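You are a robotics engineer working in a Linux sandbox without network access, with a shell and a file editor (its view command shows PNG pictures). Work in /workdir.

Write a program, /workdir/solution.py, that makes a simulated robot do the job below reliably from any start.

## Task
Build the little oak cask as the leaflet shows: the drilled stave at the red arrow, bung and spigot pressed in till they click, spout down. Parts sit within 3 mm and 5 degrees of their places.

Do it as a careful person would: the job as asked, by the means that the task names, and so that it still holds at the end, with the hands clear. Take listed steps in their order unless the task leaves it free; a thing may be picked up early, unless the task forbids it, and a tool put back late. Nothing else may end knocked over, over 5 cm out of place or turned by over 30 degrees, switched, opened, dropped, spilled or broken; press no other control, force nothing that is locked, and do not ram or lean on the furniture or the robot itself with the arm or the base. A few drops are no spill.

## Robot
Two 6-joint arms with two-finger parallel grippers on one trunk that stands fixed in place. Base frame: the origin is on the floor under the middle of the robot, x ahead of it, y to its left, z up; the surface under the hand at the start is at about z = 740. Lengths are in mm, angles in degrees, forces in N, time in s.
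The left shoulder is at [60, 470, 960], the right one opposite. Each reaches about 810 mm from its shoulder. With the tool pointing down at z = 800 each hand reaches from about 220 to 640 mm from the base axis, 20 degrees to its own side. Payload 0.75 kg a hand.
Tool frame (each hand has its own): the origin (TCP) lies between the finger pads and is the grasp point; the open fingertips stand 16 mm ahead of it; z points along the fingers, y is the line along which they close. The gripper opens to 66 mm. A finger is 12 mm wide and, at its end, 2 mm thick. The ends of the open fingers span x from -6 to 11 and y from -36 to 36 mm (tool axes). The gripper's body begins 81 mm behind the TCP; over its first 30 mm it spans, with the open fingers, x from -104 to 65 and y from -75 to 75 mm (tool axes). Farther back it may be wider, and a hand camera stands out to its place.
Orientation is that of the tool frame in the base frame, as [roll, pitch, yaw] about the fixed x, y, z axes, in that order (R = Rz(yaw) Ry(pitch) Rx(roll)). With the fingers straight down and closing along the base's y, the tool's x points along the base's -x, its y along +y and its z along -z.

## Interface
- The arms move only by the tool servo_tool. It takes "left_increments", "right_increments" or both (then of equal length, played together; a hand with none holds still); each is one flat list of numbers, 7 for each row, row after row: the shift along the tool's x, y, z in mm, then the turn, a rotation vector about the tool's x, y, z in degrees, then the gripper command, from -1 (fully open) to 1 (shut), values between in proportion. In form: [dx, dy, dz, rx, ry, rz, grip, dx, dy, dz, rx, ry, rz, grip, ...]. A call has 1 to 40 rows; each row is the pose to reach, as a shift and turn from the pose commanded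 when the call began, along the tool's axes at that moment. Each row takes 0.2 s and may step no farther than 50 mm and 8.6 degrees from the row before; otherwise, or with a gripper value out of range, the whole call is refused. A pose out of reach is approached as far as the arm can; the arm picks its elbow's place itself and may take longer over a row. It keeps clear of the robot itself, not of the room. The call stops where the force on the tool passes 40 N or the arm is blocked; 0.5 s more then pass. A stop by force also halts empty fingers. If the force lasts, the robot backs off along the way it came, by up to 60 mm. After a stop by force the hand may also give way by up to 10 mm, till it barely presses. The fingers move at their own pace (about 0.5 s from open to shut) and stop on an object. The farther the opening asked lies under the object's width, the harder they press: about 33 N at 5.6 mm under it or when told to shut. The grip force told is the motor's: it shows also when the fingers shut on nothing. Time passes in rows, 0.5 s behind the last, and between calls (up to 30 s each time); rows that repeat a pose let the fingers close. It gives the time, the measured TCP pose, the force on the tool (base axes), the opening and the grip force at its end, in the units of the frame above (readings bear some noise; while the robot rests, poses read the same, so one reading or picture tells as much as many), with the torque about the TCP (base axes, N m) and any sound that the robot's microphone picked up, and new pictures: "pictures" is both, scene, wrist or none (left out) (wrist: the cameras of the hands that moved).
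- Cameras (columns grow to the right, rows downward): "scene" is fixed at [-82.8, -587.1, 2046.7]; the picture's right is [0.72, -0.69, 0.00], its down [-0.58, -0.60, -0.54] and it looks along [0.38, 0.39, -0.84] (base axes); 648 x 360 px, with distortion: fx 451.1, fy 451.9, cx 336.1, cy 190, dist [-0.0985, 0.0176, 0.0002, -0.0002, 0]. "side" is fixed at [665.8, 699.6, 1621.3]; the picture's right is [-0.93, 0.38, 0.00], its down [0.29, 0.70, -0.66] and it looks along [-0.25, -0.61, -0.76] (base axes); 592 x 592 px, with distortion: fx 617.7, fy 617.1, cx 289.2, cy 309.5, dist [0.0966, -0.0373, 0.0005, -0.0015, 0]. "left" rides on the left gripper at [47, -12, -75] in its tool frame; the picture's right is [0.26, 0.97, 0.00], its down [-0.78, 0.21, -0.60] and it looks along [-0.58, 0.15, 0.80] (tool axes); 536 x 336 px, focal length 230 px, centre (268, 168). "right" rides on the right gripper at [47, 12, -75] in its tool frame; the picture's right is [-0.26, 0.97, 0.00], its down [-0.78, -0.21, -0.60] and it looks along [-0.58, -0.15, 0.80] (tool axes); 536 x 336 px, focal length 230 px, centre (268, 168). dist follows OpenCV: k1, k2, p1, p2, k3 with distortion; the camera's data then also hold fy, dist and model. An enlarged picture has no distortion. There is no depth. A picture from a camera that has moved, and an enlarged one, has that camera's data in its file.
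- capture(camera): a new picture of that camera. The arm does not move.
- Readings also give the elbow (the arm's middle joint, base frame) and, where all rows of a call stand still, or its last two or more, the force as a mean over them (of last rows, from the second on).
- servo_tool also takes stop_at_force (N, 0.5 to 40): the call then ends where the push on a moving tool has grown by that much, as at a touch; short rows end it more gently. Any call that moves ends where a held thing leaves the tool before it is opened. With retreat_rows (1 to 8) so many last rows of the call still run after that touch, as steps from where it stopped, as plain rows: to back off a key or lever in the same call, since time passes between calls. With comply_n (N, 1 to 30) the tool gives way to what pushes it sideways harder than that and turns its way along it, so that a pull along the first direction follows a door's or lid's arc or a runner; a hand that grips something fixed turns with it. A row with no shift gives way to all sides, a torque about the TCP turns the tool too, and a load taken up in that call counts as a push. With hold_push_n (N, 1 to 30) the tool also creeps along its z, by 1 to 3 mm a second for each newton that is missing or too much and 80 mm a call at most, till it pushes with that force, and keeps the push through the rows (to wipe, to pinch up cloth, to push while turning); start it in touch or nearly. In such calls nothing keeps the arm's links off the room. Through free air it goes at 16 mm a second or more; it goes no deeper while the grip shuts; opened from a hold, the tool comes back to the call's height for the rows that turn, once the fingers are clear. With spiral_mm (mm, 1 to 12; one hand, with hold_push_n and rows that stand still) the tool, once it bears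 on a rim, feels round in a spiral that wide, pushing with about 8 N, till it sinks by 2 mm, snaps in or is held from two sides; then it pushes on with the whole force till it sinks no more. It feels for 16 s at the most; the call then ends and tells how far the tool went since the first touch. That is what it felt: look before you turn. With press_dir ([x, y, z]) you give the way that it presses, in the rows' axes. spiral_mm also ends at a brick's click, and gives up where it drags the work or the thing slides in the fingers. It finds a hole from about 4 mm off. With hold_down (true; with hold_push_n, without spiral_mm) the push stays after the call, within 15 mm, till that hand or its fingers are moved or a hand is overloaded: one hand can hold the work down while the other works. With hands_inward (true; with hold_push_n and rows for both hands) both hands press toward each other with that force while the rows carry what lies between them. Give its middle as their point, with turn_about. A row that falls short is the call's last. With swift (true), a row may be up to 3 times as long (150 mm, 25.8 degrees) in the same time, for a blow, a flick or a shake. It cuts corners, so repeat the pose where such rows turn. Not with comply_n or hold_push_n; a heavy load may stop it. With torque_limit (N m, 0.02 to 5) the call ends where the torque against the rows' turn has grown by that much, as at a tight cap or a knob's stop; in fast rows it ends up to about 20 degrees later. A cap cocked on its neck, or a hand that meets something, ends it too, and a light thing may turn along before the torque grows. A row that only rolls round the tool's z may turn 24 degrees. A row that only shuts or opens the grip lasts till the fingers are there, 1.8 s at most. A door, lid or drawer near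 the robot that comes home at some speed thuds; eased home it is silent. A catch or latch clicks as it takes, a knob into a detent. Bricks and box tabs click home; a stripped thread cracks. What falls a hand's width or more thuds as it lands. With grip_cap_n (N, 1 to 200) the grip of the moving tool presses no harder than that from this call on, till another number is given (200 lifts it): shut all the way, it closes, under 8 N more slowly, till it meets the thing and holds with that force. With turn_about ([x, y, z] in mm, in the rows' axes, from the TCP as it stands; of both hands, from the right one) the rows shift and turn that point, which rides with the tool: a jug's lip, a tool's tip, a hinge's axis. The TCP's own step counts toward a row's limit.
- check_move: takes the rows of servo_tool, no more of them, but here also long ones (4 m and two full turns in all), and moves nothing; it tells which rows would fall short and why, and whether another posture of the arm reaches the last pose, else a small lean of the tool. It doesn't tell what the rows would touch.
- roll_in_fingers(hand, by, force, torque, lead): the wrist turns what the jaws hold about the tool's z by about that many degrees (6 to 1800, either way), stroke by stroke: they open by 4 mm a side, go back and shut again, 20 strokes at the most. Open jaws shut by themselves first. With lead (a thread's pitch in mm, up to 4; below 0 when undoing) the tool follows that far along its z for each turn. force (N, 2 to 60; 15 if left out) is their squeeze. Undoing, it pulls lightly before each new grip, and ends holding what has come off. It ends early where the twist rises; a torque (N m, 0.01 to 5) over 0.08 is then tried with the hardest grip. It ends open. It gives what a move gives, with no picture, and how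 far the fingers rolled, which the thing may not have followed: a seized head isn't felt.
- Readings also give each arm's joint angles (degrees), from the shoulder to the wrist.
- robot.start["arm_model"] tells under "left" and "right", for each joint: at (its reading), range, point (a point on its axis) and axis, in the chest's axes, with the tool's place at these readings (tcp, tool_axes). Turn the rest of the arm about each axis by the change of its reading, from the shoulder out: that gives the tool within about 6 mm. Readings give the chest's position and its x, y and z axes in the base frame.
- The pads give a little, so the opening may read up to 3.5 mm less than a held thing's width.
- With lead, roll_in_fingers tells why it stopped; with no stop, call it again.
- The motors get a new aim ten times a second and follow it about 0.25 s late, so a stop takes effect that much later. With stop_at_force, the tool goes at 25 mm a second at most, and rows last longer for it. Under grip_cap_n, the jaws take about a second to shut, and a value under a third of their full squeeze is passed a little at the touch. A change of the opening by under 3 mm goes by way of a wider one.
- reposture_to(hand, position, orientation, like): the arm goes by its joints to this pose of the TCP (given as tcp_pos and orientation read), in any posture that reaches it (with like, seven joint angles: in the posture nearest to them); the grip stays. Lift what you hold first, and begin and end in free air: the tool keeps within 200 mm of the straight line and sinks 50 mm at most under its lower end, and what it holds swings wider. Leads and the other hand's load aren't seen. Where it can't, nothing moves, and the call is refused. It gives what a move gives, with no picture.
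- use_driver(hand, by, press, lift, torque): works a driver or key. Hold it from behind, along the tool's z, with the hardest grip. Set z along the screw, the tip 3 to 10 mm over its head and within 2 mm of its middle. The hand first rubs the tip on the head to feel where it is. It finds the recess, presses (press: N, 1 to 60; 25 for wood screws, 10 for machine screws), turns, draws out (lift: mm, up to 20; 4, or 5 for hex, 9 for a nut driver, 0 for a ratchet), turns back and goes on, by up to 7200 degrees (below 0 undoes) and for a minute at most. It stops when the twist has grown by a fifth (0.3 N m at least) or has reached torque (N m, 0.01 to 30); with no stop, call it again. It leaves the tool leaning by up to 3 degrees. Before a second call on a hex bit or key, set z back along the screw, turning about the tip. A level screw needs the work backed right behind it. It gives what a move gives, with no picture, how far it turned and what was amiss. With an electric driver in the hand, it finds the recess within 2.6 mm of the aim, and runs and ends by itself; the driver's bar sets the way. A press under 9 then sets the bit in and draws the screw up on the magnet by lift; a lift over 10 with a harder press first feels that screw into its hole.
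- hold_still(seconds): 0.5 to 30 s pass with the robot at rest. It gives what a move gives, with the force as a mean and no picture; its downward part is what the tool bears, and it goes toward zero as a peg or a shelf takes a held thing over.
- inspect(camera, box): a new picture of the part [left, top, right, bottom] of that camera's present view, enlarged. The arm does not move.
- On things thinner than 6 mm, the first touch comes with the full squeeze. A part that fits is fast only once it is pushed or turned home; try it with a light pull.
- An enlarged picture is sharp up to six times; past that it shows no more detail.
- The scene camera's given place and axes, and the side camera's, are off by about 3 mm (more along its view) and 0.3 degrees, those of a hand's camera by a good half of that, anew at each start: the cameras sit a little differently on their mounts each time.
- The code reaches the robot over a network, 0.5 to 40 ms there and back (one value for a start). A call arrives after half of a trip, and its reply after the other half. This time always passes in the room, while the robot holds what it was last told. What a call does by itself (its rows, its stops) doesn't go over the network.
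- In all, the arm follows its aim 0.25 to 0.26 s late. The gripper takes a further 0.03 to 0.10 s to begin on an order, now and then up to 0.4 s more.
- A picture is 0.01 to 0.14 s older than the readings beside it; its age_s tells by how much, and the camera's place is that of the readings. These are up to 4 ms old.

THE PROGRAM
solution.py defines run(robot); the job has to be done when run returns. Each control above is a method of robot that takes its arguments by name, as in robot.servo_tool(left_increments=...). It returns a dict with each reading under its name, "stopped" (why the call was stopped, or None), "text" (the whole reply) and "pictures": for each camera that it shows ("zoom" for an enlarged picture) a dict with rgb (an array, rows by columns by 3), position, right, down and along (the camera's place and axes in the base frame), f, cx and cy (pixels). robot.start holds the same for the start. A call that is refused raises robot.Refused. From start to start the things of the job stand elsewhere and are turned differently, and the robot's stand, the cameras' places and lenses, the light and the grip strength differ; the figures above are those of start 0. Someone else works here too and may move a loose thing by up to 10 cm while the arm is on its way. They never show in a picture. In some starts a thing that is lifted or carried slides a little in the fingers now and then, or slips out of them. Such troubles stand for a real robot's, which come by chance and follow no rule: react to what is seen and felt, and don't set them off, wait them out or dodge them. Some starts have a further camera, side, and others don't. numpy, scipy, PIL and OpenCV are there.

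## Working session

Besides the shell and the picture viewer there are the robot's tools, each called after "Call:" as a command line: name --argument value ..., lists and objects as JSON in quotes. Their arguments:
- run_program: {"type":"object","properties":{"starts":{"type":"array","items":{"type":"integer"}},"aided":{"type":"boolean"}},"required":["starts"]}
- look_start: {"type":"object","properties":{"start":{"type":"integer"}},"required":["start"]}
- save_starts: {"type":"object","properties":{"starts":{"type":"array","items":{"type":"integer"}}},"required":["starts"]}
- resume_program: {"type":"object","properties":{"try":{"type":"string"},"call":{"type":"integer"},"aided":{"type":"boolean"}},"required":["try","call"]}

Start 0 reads:
clock: 0.0
left_tcp_pos: [355.8, 277.3, 1060.1]
left_orientation: [179.3, -1.0, 179.9]
left_force: [0.8, 0.6, 0.6]
left_wrist_torque: [-0.02, 0.02, -0.02]
left_gripper_width: 66.0
left_finger_force: 0.0
left_joint angles: [33.1, -0.4, 0.0, 90.6, 0.0, 91.1, 33.0]
left_elbow: [107.2, 438.7, 1260.6]
right_tcp_pos: [345.4, -65.1, 1006.7]
right_orientation: [-179.0, -0.9, -179.6]
right_force: [0.3, -0.2, -0.2]
right_wrist_torque: [0.03, -0.03, -0.03]
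right_gripper_width: 65.6
right_finger_force: 0.1
right_joint angles: [54.8, 29.7, 0.0, 57.3, 0.2, 94.3, 54.3]
right_elbow: [175.7, -306.4, 1192.3]
chest position: [-0.0, 0.2, 959.9]
chest axes: [[1.0, 0.0, 0.0], [0.0, 1.0, 0.0], [0.0, 0.0, 1.0]]
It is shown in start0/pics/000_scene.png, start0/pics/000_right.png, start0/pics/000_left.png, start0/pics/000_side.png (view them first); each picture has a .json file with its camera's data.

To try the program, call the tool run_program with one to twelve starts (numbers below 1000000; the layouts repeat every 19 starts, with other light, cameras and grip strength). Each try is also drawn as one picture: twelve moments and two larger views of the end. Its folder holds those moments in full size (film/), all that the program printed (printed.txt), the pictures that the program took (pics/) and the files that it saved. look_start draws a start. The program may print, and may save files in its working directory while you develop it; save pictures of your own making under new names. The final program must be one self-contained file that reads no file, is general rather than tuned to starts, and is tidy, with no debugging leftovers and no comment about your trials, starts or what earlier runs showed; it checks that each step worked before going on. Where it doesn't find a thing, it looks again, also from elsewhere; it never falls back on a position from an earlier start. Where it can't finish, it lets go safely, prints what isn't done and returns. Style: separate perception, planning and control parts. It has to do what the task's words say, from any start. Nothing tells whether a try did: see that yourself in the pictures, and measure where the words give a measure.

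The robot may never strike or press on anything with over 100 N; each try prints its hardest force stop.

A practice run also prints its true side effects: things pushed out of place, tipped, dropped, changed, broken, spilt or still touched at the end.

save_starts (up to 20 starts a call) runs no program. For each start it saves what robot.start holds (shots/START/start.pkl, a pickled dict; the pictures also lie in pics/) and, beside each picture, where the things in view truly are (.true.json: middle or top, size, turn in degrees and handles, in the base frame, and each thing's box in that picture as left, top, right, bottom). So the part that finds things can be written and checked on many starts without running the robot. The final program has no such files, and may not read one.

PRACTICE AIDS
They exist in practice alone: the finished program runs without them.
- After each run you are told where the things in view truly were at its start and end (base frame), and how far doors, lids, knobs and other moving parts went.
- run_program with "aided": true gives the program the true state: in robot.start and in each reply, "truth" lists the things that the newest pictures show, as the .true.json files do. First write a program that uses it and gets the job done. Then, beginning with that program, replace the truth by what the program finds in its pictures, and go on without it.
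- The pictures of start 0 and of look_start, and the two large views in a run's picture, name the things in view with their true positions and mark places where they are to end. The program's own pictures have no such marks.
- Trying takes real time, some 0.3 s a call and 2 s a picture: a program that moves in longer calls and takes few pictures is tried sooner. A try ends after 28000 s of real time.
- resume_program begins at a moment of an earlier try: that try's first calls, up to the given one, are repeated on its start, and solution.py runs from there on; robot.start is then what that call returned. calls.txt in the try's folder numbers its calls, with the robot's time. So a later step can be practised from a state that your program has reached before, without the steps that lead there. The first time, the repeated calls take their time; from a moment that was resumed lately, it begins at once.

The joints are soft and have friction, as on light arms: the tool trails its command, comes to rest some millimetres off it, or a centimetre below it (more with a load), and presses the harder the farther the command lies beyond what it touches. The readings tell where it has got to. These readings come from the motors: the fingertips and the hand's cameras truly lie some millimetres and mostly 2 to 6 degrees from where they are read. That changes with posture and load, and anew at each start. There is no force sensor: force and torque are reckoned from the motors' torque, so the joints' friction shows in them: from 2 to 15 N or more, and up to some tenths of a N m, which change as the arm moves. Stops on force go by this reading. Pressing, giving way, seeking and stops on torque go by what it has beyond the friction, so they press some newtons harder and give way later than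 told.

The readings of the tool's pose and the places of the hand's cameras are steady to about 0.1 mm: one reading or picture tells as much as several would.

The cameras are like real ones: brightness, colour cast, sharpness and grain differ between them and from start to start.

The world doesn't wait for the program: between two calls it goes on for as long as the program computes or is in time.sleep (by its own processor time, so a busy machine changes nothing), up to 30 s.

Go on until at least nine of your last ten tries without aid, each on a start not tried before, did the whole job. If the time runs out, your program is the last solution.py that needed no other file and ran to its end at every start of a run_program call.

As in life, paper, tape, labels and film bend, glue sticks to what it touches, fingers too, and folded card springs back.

```bash
cd /workdir; ls -laR . | head -50; cat start0/pics/*.json; nproc; free -g; python3 -c "import cv2, scipy, numpy; print(cv2.__version__, scipy.__version__, numpy.__version__)"; pip list 2>/dev/null
```

```text
.:
total 16
drwxr-xr-x  4 agent agent 4096 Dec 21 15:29 .
drwxr-xr-x 22 root  root  4096 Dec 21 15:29 ..
drwxr-xr-x  2 agent agent 4096 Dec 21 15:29 pics
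drwxr-xr-x  3 agent agent 4096 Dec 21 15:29 start0

./pics:
total 8
drwxr-xr-x 2 agent agent 4096 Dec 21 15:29 .
drwxr-xr-x 4 agent agent 4096 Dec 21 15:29 ..

./start0:
total 12
drwxr-xr-x 3 agent agent 4096 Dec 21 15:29 .
drwxr-xr-x 4 agent agent 4096 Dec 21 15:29 ..
drwxr-xr-x 2 agent agent 4096 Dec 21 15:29 pics

./start0/pics:
total 1448
drwxr-xr-x 2 agent agent   4096 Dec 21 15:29 .
drwxr-xr-x 3 agent agent   4096 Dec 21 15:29 ..
-rw-r--r-- 1 agent agent    194 Jan  1  1970 000_left.json
-rw-r--r-- 1 agent agent 267747 Jan  1  1970 000_left.png
-rw-r--r-- 1 agent agent    195 Jan  1  1970 000_right.json
-rw-r--r-- 1 agent agent 281357 Jan  1  1970 000_right.png
-rw-r--r-- 1 agent agent    276 Jan  1  1970 000_scene.json
-rw-r--r-- 1 agent agent 361847 Jan  1  1970 000_scene.png
-rw-r--r-- 1 agent agent    271 Jan  1  1970 000_side.json
-rw-r--r-- 1 agent agent 536962 Jan  1  1970 000_side.png
{"position": [310.6, 263.0, 1135.9], "right": [-0.2526, 0.9675, 0.016], "down": [0.7866, 0.1956, 0.5856], "along": [0.5635, 0.1605, -0.8104], "f": 230.0, "cx": 268.0, "cy": 168.0, "age_s": 0.12}{"position": [299.1, -51.1, 1082.8], "right": [0.25, 0.968, -0.0202], "down": [0.7862, -0.1908, 0.5878], "along": [0.5651, -0.1628, -0.8088], "f": 230.0, "cx": 268.0, "cy": 168.0, "age_s": 0.126}{"position": [-82.8, -587.1, 2046.7], "right": [0.7203, -0.6937, 0.0], "down": [-0.5818, -0.6042, -0.5445], "along": [0.3777, 0.3922, -0.8388], "f": 451.1, "cx": 336.1, "cy": 190.0, "fy": 451.9, "dist": [-0.0985, 0.0176, 0.0002, -0.0002, 0], "model": "radial", "age_s": 0.129}{"position": [665.8, 699.6, 1621.3], "right": [-0.925, 0.38, 0.0], "down": [0.2869, 0.6983, -0.6558], "along": [-0.2492, -0.6066, -0.755], "f": 617.7, "cx": 289.2, "cy": 309.5, "fy": 617.1, "dist": [0.0966, -0.0373, 0.0005,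 -0.0015, 0], "model": "radial", "age_s": 0.128}2
               total        used        free      shared  buff/cache   available
Mem:               3           0           3           0           0           3
Swap:              0           0           0
4.12.0 1.16.1 2.3.5
```

View /workdir/start0/pics/000_scene.png

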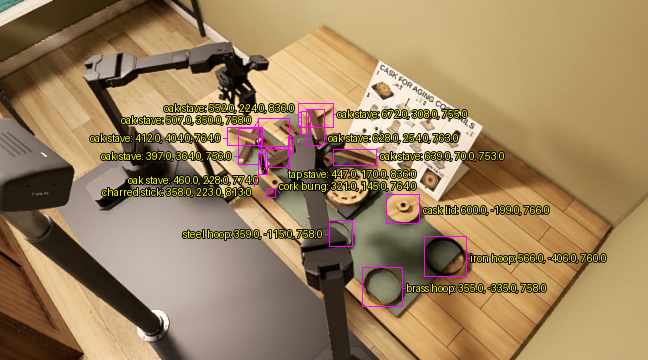

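View /workdir/start0/pics/000_right.png

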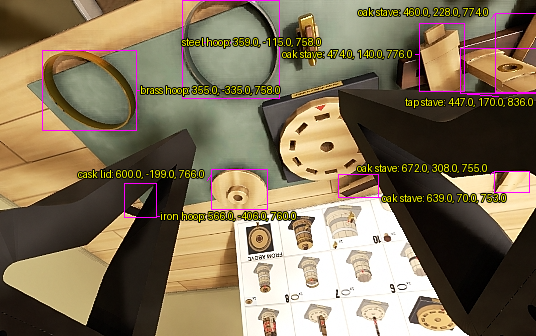

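View /workdir/start0/pics/000_left.png

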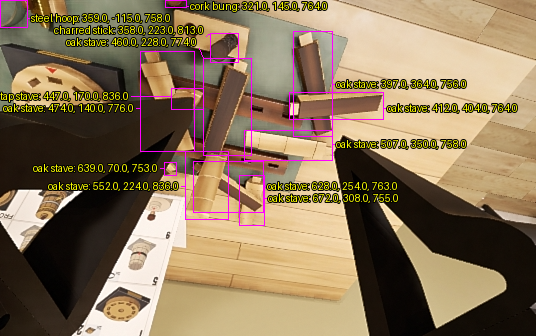

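View /workdir/start0/pics/000_side.png

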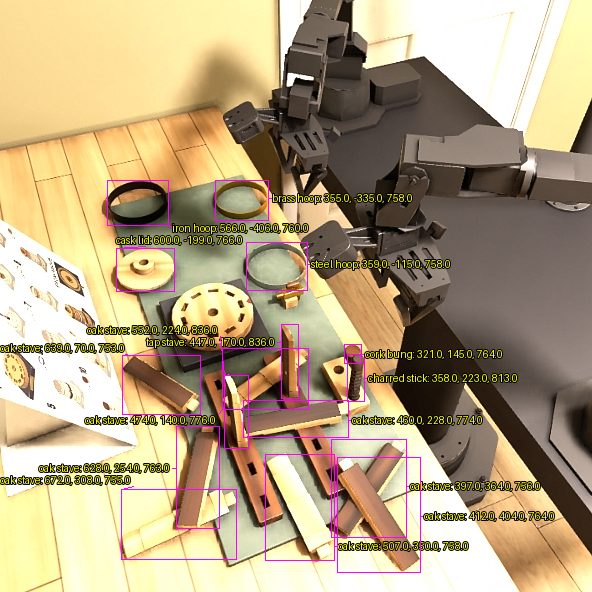

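Call:
save_starts --starts '[0,1,2,3,4,5,6,7,8,9,10,11,12,13,14,15,16,17,18]'

```text
shots/0: start.pkl, pics/000_scene.true.json, pics/000_right.true.json, pics/000_left.true.json, pics/000_side.true.json
shots/1: start.pkl, pics/000_scene.true.json, pics/000_right.true.json, pics/000_left.true.json, pics/000_side.true.json
shots/2: start.pkl, pics/000_scene.true.json, pics/000_right.true.json, pics/000_left.true.json, pics/000_side.true.json
shots/3: start.pkl, pics/000_scene.true.json, pics/000_right.true.json, pics/000_left.true.json, pics/000_side.true.json
shots/4: start.pkl, pics/000_scene.true.json, pics/000_right.true.json, pics/000_left.true.json, pics/000_side.true.json
shots/5: start.pkl, pics/000_scene.true.json, pics/000_right.true.json, pics/000_left.true.json, pics/000_side.true.json
shots/6: start.pkl, pics/000_scene.true.json, pics/000_right.true.json, pics/000_left.true.json, pics/000_side.true.json
shots/7: start.pkl, pics/000_scene.true.json, pics/000_right.true.json, pics/000_left.true.json, pics/000_side.true.json
shots/8: start.pkl, pics/000_scene.true.json, pics/000_right.true.json, pics/000_left.true.json, pics/000_side.true.json
shots/9: start.pkl, pics/000_scene.true.json, pics/000_right.true.json, pics/000_left.true.json, pics/000_side.true.json
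shots/10: start.pkl, pics/000_scene.true.json, pics/000_right.true.json, pics/000_left.true.json, pics/000_side.true.json
shots/11: start.pkl, pics/000_scene.true.json, pics/000_right.true.json, pics/000_left.true.json, pics/000_side.true.json
shots/12: start.pkl, pics/000_scene.true.json, pics/000_right.true.json, pics/000_left.true.json, pics/000_side.true.json
shots/13: start.pkl, pics/000_scene.true.json, pics/000_right.true.json, pics/000_left.true.json, pics/000_side.true.json
shots/14: start.pkl, pics/000_scene.true.json, pics/000_right.true.json, pics/000_left.true.json, pics/000_side.true.json
shots/15: start.pkl, pics/000_scene.true.json, pics/000_right.true.json, pics/000_left.true.json, pics/000_side.true.json
shots/16: start.pkl, pics/000_scene.true.json, pics/000_right.true.json, pics/000_left.true.json, pics/000_side.true.json
shots/17: start.pkl, pics/000_scene.true.json, pics/000_right.true.json, pics/000_left.true.json, pics/000_side.true.json
shots/18: start.pkl, pics/000_scene.true.json, pics/000_right.true.json, pics/000_left.true.json, pics/000_side.true.json
```

```bash
cd /workdir; ls -la shots/0 shots/0/pics; cat shots/0/pics/000_side.true.json; echo; cat shots/0/pics/000_scene.true.json; python3 -c "
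import pickle
d=pickle.load(open('shots/0/start.pkl','rb'))
for k,v in d.items():
    if k=='pictures':
        for c,p in v.items(): print(c,{kk:(vv if kk!='rgb' else vv.shape) for kk,vv in p.items()})
    else: print(k,':',v)
"
```

```text
shots/0:
total 2784
drwxr-xr-x  3 agent agent    4096 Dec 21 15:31 .
drwxr-xr-x 21 agent agent    4096 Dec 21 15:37 ..
drwxr-xr-x  2 agent agent    4096 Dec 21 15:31 pics
-rw-r--r--  1 agent agent 2837059 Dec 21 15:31 start.pkl

shots/0/pics:
total 1448
drwxr-xr-x 2 agent agent   4096 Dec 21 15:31 .
drwxr-xr-x 3 agent agent   4096 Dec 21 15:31 ..
-rw-r--r-- 1 agent agent    194 Jan  1  1970 000_left.json
-rw-r--r-- 1 agent agent 260021 Jan  1  1970 000_left.png
-rw-r--r-- 1 agent agent   2646 Jan  1  1970 000_left.true.json
-rw-r--r-- 1 agent agent    195 Jan  1  1970 000_right.json
-rw-r--r-- 1 agent agent 279084 Jan  1  1970 000_right.png
-rw-r--r-- 1 agent agent   2536 Jan  1  1970 000_right.true.json
-rw-r--r-- 1 agent agent    276 Jan  1  1970 000_scene.json
-rw-r--r-- 1 agent agent 354629 Jan  1  1970 000_scene.png
-rw-r--r-- 1 agent agent   2721 Jan  1  1970 000_scene.true.json
-rw-r--r-- 1 agent agent    271 Jan  1  1970 000_side.json
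-rw-r--r-- 1 agent agent 540174 Jan  1  1970 000_side.png
-rw-r--r-- 1 agent agent   2750 Jan  1  1970 000_side.true.json
{"time_s": 0.0, "things": [{"name": "tap stave", "centre": [447.0, 170.0, 836.0], "size": [38.0, 164.0, 17.0], "yaw": -90.0, "tilt": 90, "foot_top_z": [754.0, 918.0], "box": [281, 324, 298, 398]}, {"name": "oak stave", "centre": [474.0, 140.0, 776.0], "size": [38.0, 17.0, 164.0], "yaw": -72.0, "tilt": 90, "foot_top_z": [768.0, 785.0], "box": [222, 348, 308, 409]}, {"name": "oak stave", "centre": [507.0, 350.0, 758.0], "size": [38.0, 17.0, 164.0], "yaw": -176.0, "tilt": 90, "foot_top_z": [750.0, 767.0], "box": [265, 454, 334, 560]}, {"name": "oak stave", "centre": [672.0, 308.0, 755.0], "size": [38.0, 17.0, 164.0], "yaw": -89.0, "tilt": 95, "foot_top_z": [740.0, 770.0], "box": [121, 489, 236, 559]}, {"name": "oak stave", "centre": [552.0, 224.0, 836.0], "size": [38.0, 17.0, 164.0], "yaw": -90.0, "tilt": 0, "foot_top_z": [754.0, 918.0], "box": [224, 375, 248, 448]}, {"name": "oak stave", "centre": [628.0, 254.0, 763.0], "size": [38.0, 17.0, 164.0], "yaw": 154.0, "tilt": 87, "foot_top_z": [748.0, 777.0], "box": [176, 426, 219, 528]}, {"name": "oak stave", "centre": [639.0, 70.0, 753.0], "size": [38.0, 17.0, 164.0], "yaw": 31.0, "tilt": 98, "foot_top_z": [729.0, 777.0], "box": [122, 355, 200, 414]}, {"name": "oak stave", "centre": [397.0, 364.0, 756.0], "size": [38.0, 17.0, 164.0], "yaw": 121.0, "tilt": 93, "foot_top_z": [742.0, 771.0], "box": [331, 439, 406, 537]}, {"name": "oak stave", "centre": [412.0, 404.0, 764.0], "size": [38.0, 17.0, 164.0], "yaw": -169.0, "tilt": 107, "foot_top_z": [732.0, 797.0], "box": [337, 457, 420, 572]}, {"name": "oak stave", "centre": [460.0, 228.0, 774.0], "size": [38.0, 17.0, 164.0], "yaw": 80.0, "tilt": 90, "foot_top_z":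 [764.0, 784.0], "box": [243, 400, 348, 437]}, {"name": "iron hoop", "centre": [566.0, -406.0, 760.0], "size": [126.0, 126.0, 20.0], "yaw": 19.0, "tilt": 0, "foot_top_z": [750.0, 770.0], "box": [107, 180, 168, 225]}, {"name": "steel hoop", "centre": [359.0, -115.0, 758.0], "size": [121.0, 121.0, 16.0], "yaw": 96.0, "tilt": 0, "foot_top_z": [750.0, 766.0], "box": [246, 242, 307, 290]}, {"name": "brass hoop", "centre": [355.0, -335.0, 758.0], "size": [116.0, 116.0, 16.0], "yaw": -30.0, "tilt": 0, "foot_top_z": [750.0, 766.0], "box": [215, 180, 268, 220]}, {"name": "charred stick", "centre": [358.0, 223.0, 813.0], "size": [17.0, 17.0, 120.0], "yaw": -90.0, "tilt": 0, "foot_top_z": [753.0, 873.0], "box": [347, 354, 364, 401]}, {"name": "cask lid", "centre": [600.0, -199.0, 766.0], "size": [110.0, 110.0, 32.0], "yaw": -16.0, "tilt": 0, "foot_top_z": [750.0, 782.0], "box": [116, 248, 174, 291]}, {"name": "cork bung", "centre": [321.0, 145.0, 764.0], "size": [27.0, 27.0, 29.0], "yaw": -43.0, "tilt": 0, "foot_top_z": [750.0, 779.0], "box": [344, 344, 361, 363]}]}
{"time_s": 0.0, "things": [{"name": "tap stave", "centre": [447.0, 170.0, 836.0], "size": [38.0, 164.0, 17.0], "yaw": -90.0, "tilt": 90, "foot_top_z": [754.0, 918.0], "box": [288, 136, 293, 153]}, {"name": "oak stave", "centre": [474.0, 140.0, 776.0], "size": [38.0, 17.0, 164.0], "yaw": -72.0, "tilt": 90, "foot_top_z": [768.0, 785.0]}, {"name": "oak stave", "centre": [507.0, 350.0, 758.0], "size": [38.0, 17.0, 164.0], "yaw": -176.0, "tilt": 90, "foot_top_z": [750.0, 767.0], "box": [258, 118, 289, 146]}, {"name": "oak stave", "centre": [672.0, 308.0, 755.0], "size": [38.0, 17.0, 164.0], "yaw": -89.0, "tilt": 95, "foot_top_z": [740.0, 770.0], "box": [298, 103, 333, 127]}, {"name": "oak stave", "centre": [552.0, 224.0, 836.0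], "size": [38.0, 17.0, 164.0], "yaw": -90.0, "tilt": 0, "foot_top_z": [754.0, 918.0], "box": [301, 111, 310, 134]}, {"name": "oak stave", "centre": [628.0, 254.0, 763.0], "size": [38.0, 17.0, 164.0], "yaw": 154.0, "tilt": 87, "foot_top_z": [748.0, 777.0], "box": [306, 109, 324, 145]}, {"name": "oak stave", "centre": [639.0, 70.0, 753.0], "size": [38.0, 17.0, 164.0], "yaw": 31.0, "tilt": 98, "foot_top_z": [729.0, 777.0], "box": [333, 149, 376, 165]}, {"name": "oak stave", "centre": [397.0, 364.0, 756.0], "size": [38.0, 17.0, 164.0], "yaw": 121.0, "tilt": 93, "foot_top_z": [742.0, 771.0], "box": [238, 128, 261, 164]}, {"name": "oak stave", "centre": [412.0, 404.0, 764.0], "size": [38.0, 17.0, 164.0], "yaw": -169.0, "tilt": 107, "foot_top_z": [732.0, 797.0], "box": [227, 127, 262, 145]}, {"name": "oak stave", "centre": [460.0, 228.0, 774.0], "size": [38.0, 17.0, 164.0], "yaw": 80.0, "tilt": 90, "foot_top_z": [764.0, 784.0], "box": [265, 149, 289, 167]}, {"name": "iron hoop", "centre": [566.0, -406.0, 760.0], "size": [126.0, 126.0, 20.0], "yaw": 19.0, "tilt": 0, "foot_top_z": [750.0, 770.0], "box": [424, 236, 466, 276]}, {"name": "steel hoop", "centre": [359.0, -115.0, 758.0], "size": [121.0, 121.0, 16.0], "yaw": 96.0, "tilt": 0, "foot_top_z": [750.0, 766.0], "box": [329, 220, 352, 246]}, {"name": "brass hoop", "centre": [355.0, -335.0, 758.0], "size": [116.0, 116.0, 16.0], "yaw": -30.0, "tilt": 0, "foot_top_z": [750.0, 766.0], "box": [362, 267, 402, 306]}, {"name": "charred stick", "centre": [358.0, 223.0, 813.0], "size": [17.0, 17.0, 120.0], "yaw": -90.0, "tilt": 0, "foot_top_z": [753.0, 873.0], "box": [258, 153, 267, 174]}, {"name": "cask lid", "centre": [600.0, -199.0, 766.0], "size": [110.0, 110.0, 32.0], "yaw": -16.0, "tilt": 0, "foot_top_z": [750.0, 782.0], "box": [386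, 194, 419, 223]}, {"name": "cork bung", "centre": [321.0, 145.0, 764.0], "size": [27.0, 27.0, 29.0], "yaw": -43.0, "tilt": 0, "foot_top_z": [750.0, 779.0], "box": [266, 188, 275, 197]}]}stopped : None
text : clock: 0.0
left_tcp_pos: [355.8, 277.3, 1060.1]
left_orientation: [179.3, -1.0, 179.9]
left_force: [0.8, 0.6, 0.6]
left_wrist_torque: [-0.02, 0.02, -0.02]
left_gripper_width: 66.0
left_finger_force: 0.0
left_joint angles: [33.1, -0.4, 0.0, 90.6, 0.0, 91.1, 33.0]
left_elbow: [107.2, 438.7, 1260.6]
right_tcp_pos: [345.4, -65.1, 1006.7]
right_orientation: [-179.0, -0.9, -179.6]
right_force: [0.3, -0.2, -0.2]
right_wrist_torque: [0.03, -0.03, -0.03]
right_gripper_width: 65.6
right_finger_force: 0.1
right_joint angles: [54.8, 29.7, 0.0, 57.3, 0.2, 94.3, 54.3]
right_elbow: [175.7, -306.4, 1192.3]
chest position: [-0.0, 0.2, 959.9]
chest axes: [[1.0, 0.0, 0.0], [0.0, 1.0, 0.0], [0.0, 0.0, 1.0]]
clock : 0.0
left_tcp_pos : [355.8, 277.3, 1060.1]
left_orientation : [179.3, -1.0, 179.9]
left_force : [0.8, 0.6, 0.6]
left_wrist_torque : [-0.02, 0.02, -0.02]
left_gripper_width : 66.0
left_finger_force : 0.0
left_joint angles : [33.1, -0.4, 0.0, 90.6, 0.0, 91.1, 33.0]
left_elbow : [107.2, 438.7, 1260.6]
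right_tcp_pos : [345.4, -65.1, 1006.7]
right_orientation : [-179.0, -0.9, -179.6]
right_force : [0.3, -0.2, -0.2]
right_wrist_torque : [0.03, -0.03, -0.03]
right_gripper_width : 65.6
right_finger_force : 0.1
right_joint angles : [54.8, 29.7, 0.0, 57.3, 0.2, 94.3, 54.3]
right_elbow : [175.7, -306.4, 1192.3]
chest position : [-0.0, 0.2, 959.9]
chest axes : [[1.0, 0.0, 0.0], [0.0, 1.0, 0.0], [0.0, 0.0, 1.0]]
scene {'position': array([ -82.8, -587.1, 2046.7]), 'right': array([ 0.7203, -0.6937,  0.    ]), 'down': array([-0.5818, -0.6042, -0.5445]), 'along': array([ 0.3777,  0.3922, -0.8388]), 'f': 451.1, 'cx': 336.1, 'cy': 190.0, 'fy': 451.9, 'dist': array([-0.0985,  0.0176,  0.0002, -0.0002,  0.    ]), 'model': 'radial', 'age_s': 0.129, 'rgb': (360, 648, 3)}
right {'position': array([ 299.1,  -51.1, 1082.8]), 'right': array([ 0.25  ,  0.968 , -0.0202]), 'down': array([ 0.7862, -0.1908,  0.5878]), 'along': array([ 0.5651, -0.1628, -0.8088]), 'f': 230.0, 'cx': 268.0, 'cy': 168.0, 'age_s': 0.126, 'rgb': (336, 536, 3)}
left {'position': array([ 310.6,  263. , 1135.9]), 'right': array([-0.2526,  0.9675,  0.016 ]), 'down': array([0.7866, 0.1956, 0.5856]), 'along': array([ 0.5635,  0.1605, -0.8104]), 'f': 230.0, 'cx': 268.0, 'cy': 168.0, 'age_s': 0.12, 'rgb': (336, 536, 3)}
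side {'position': array([ 665.8,  699.6, 1621.3]), 'right': array([-0.925,  0.38 ,  0.   ]), 'down': array([ 0.2869,  0.6983, -0.6558]), 'along': array([-0.2492, -0.6066, -0.755 ]), 'f': 617.7, 'cx': 289.2, 'cy': 309.5, 'fy': 617.1, 'dist': array([ 0.0966, -0.0373,  0.0005, -0.0015,  0.    ]), 'model': 'radial', 'age_s': 0.128, 'rgb': (592, 592, 3)}
arm_model : {'left': {'at': [33.13, -0.44, 0.0, 90.57, -0.01, 91.08, 32.98], 'range': [[-175.0, 175.0], [-104.0, 70.0], [0.0, 0.0], [2.0, 178.0], [-175.0, 175.0], [-105.0, 126.0], [-175.0, 175.0]], 'point': [[60.0, 470.0, -48.0], [60.0, 470.0, 0.0], [60.0, 470.0, 0.0], [108.0, 438.7, 300.4], [275.4, 329.4, 300.0], [359.2, 274.7, 299.8], [357.3, 276.0, 195.0]], 'axis': [[0.0, 0.0, -1.0], [0.5466, 0.8374, 0.0], [0.0, 0.0, 0.0], [0.5466, 0.8374, 0.0], [-0.8374, 0.5466, 0.0023], [0.5466, 0.8374, 0.0001], [0.0177, -0.0117, 0.9998]], 'slides': [False, False, False, False, False, False, False], 'tcp': [355.7, 277.1, 100.1], 'tool_axes': [[-0.9999, 0.0018, 0.0169], [0.002, 0.9999, 0.0117], [-0.0169, 0.0117, -0.9998]]}, 'right': {'at': [54.78, 29.74, 0.0, 57.32, 0.17, 94.27, 54.3], 'range': [[-175.0, 175.0], [-104.0, 70.0], [0.0, 0.0], [2.0, 178.0], [-175.0, 175.0], [-105.0, 126.0], [-175.0, 175.0]], 'point': [[60.0, -470.0, -48.1], [60.0, -470.0, 0.0], [60.0, -470.0, 0.0], [175.6, -306.2, 231.0], [290.8, -143.0, 241.2], [348.4, -61.4, 246.4], [346.8, -63.2, 141.7]], 'axis': [[0.0, 0.0, 1.0], [-0.8169, 0.5768, 0.0], [0.0, 0.0, 0.0], [-0.8169, 0.5768, 0.0], [0.576, 0.8158, 0.0514], [-0.817, 0.5766, 0.003], [-0.0159, -0.0172, -0.9997]], 'slides': [False, False, False, False, False, False, False], 'tcp': [345.4, -64.9, 46.7], 'tool_axes': [[-0.9999, -0.0076, 0.0152], [-0.0078, 0.9998, -0.0171], [-0.0151, -0.0172, -0.9997]]}}
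```

```bash
cd /workdir; mkdir -p tmp; python3 -c "
import cv2, numpy as np
ims=[]
for s in range(19):
    im=cv2.imread(f'shots/{s}/pics/000_side.png')
    im=cv2.resize(im,(480,480)); cv2.putText(im,str(s),(5,25),0,1,(0,0,255),2)
    ims.append(im)
ims.append(ims[0]*0)
for k in range(2):
    sub=ims[k*12:(k+1)*12]
    rows=[np.hstack(sub[i:i+4]) for i in range(0,len(sub),4)]
    cv2.imwrite(f'tmp/side{k}.png',np.vstack(rows))
ims=[]
for s in range(19):
    im=cv2.imread(f'shots/{s}/pics/000_scene.png')
    cv2.putText(im,str(s),(5,25),0,1,(0,0,255),2)
    ims.append(im)
ims.append(ims[0]*0);ims.append(ims[0]*0)
for k in range(2):
    sub=ims[k*12:(k+1)*12]
    rows=[np.hstack(sub[i:i+3]) for i in range(0,len(sub),3)]
    cv2.imwrite(f'tmp/scene{k}.png',np.vstack(rows))
"
cat > solution.py <<'E'
import numpy as np, cv2
def run(robot):
    def sv(n,r):
        cv2.imwrite(n+'.png', r['pictures']['zoom']['rgb'][:,:,::-1])
        print(n, {k:(v if k!='rgb' else v.shape) for k,v in r['pictures']['zoom'].items()}, r['text'])
    sv('a',robot.inspect(camera='scene',box=[355,55,490,205]))
    sv('b',robot.inspect(camera='scene',box=[360,55,430,125]))
    sv('c',robot.inspect(camera='right',box=[230,190,440,336]))
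    sv('d',robot.inspect(camera='side',box=[160,260,320,380]))
    sv('e',robot.inspect(camera='side',box=[180,310,380,510]))
    sv('f',robot.inspect(camera='right',box=[250,0,400,200]))
E
```

```text
(no output)
```

Call:
run_program --starts '[0]'

```text
start 0: the program ran to its end; ended at 0 s after 6 calls; force stops 0; side effects: none; picture: runs/002_start0/film.png
truly, at the start (base frame, mm): tap stave middle [447.0, 170.0, 836.0], turned -90.0 degrees; oak stave middle [474.0, 140.0, 776.0], turned -72.0 degrees; oak stave middle [507.0, 350.0, 758.0], turned -176.0 degrees; oak stave middle [672.0, 308.0, 755.0], turned -89.0 degrees; oak stave middle [552.0, 224.0, 836.0], turned -90.0 degrees; oak stave middle [628.0, 254.0, 763.0], turned 154.0 degrees; oak stave middle [639.0, 70.0, 753.0], turned 31.0 degrees; oak stave middle [397.0, 364.0, 756.0], turned 121.0 degrees; oak stave middle [412.0, 404.0, 764.0], turned -169.0 degrees; oak stave middle [460.0, 228.0, 774.0], turned 80.0 degrees; iron hoop middle [566.0, -406.0, 760.0], turned 19.0 degrees; steel hoop middle [359.0, -115.0, 758.0], turned 96.0 degrees; brass hoop middle [355.0, -335.0, 758.0], turned -30.0 degrees; charred stick middle [358.0, 223.0, 813.0], turned -90.0 degrees; cask lid middle [600.0, -199.0, 766.0], turned -16.0 degrees; cork bung middle [321.0, 145.0, 764.0], turned -43.0 degrees
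truly, at the end (base frame, mm): tap stave middle [447.0, 170.0, 836.0], turned -90.0 degrees; oak stave middle [474.0, 140.0, 776.0], turned -72.0 degrees; oak stave middle [507.0, 350.0, 758.0], turned -176.0 degrees; oak stave middle [672.0, 308.0, 755.0], turned -89.0 degrees; oak stave middle [552.0, 224.0, 836.0], turned -90.0 degrees; oak stave middle [628.0, 254.0, 763.0], turned 154.0 degrees; oak stave middle [639.0, 70.0, 753.0], turned 31.0 degrees; oak stave middle [397.0, 364.0, 756.0], turned 121.0 degrees; oak stave middle [412.0, 404.0, 764.0], turned -169.0 degrees; oak stave middle [460.0, 228.0, 774.0], turned 80.0 degrees; iron hoop middle [566.0, -406.0, 760.0], turned 19.0 degrees; steel hoop middle [359.0, -115.0, 758.0], turned 96.0 degrees; brass hoop middle [355.0, -335.0, 758.0], turned -30.0 degrees; charred stick middle [358.0, 223.0, 813.0], turned -90.0 degrees; cask lid middle [600.0, -199.0, 766.0], turned -16.0 degrees; cork bung middle [321.0, 145.0, 764.0], turned -43.0 degrees
a {'position': array([ -82.8, -587.1, 2046.7]), 'right': array([ 0.7203, -0.6937,  0.    ]), 'down': array([-0.5818, -0.6042, -0.5445]), 'along': array([ 0.3777,  0.3922, -0.8388]), 'f': 1061.2, 'cx': 116.8, 'cy': 323.5, 'age_s': 0.129, 'rgb': (359, 648, 3)} 2.35 times; it has an f, cx and cy of its own
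b {'position': array([ -82.8, -587.1, 2046.7]), 'right': array([ 0.7203, -0.6937,  0.    ]), 'down': array([-0.5818, -0.6042, -0.5445]), 'along': array([ 0.3777,  0.3922, -0.8388]), 'f': 2267.5, 'cx': 24.6, 'cy': 686.3, 'age_s': 0.113, 'rgb': (359, 648, 3)} 5.03 times; it has an f, cx and cy of its own
c {'position': array([ 299.1,  -51.1, 1082.8]), 'right': array([ 0.25  ,  0.968 , -0.0202]), 'down': array([ 0.7862, -0.1908,  0.5878]), 'along': array([ 0.5652, -0.1628, -0.8088]), 'f': 529.2, 'cx': 113.8, 'cy': -50.6, 'age_s': 0.126, 'rgb': (336, 536, 3)} 2.30 times; it has an f, cx and cy of its own
d {'position': array([ 665.8,  699.6, 1621.3]), 'right': array([-0.925,  0.38 ,  0.   ]), 'down': array([ 0.2869,  0.6983, -0.6558]), 'along': array([-0.2492, -0.6066, -0.755 ]), 'f': 2294.5, 'cx': 477.5, 'cy': 257.1, 'age_s': 0.125, 'rgb': (592, 592, 3)} 3.71 times; it has an f, cx and cy of its own
e {'position': array([ 665.8,  699.6, 1621.3]), 'right': array([-0.925,  0.38 ,  0.   ]), 'down': array([ 0.2869,  0.6983, -0.6558]), 'along': array([-0.2492, -0.6066, -0.755 ]), 'f': 1833.4, 'cx': 322.8, 'cy': 0.3, 'age_s': 0.128, 'rgb': (592, 592, 3)} 2.97 times; it has an f, cx and cy of its own
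f {'position': array([ 299.2,  -51.1, 1082.7]), 'right': array([ 0.2501,  0.968 , -0.0205]), 'down': array([ 0.7857, -0.1905,  0.5885]), 'along': array([ 0.5658, -0.1633, -0.8082]), 'f': 386.4, 'cx': 172.2, 'cy': 282.2, 'age_s': 0.14, 'rgb': (336, 536, 3)} 1.68 times; it has an f, cx and cy of its own
```

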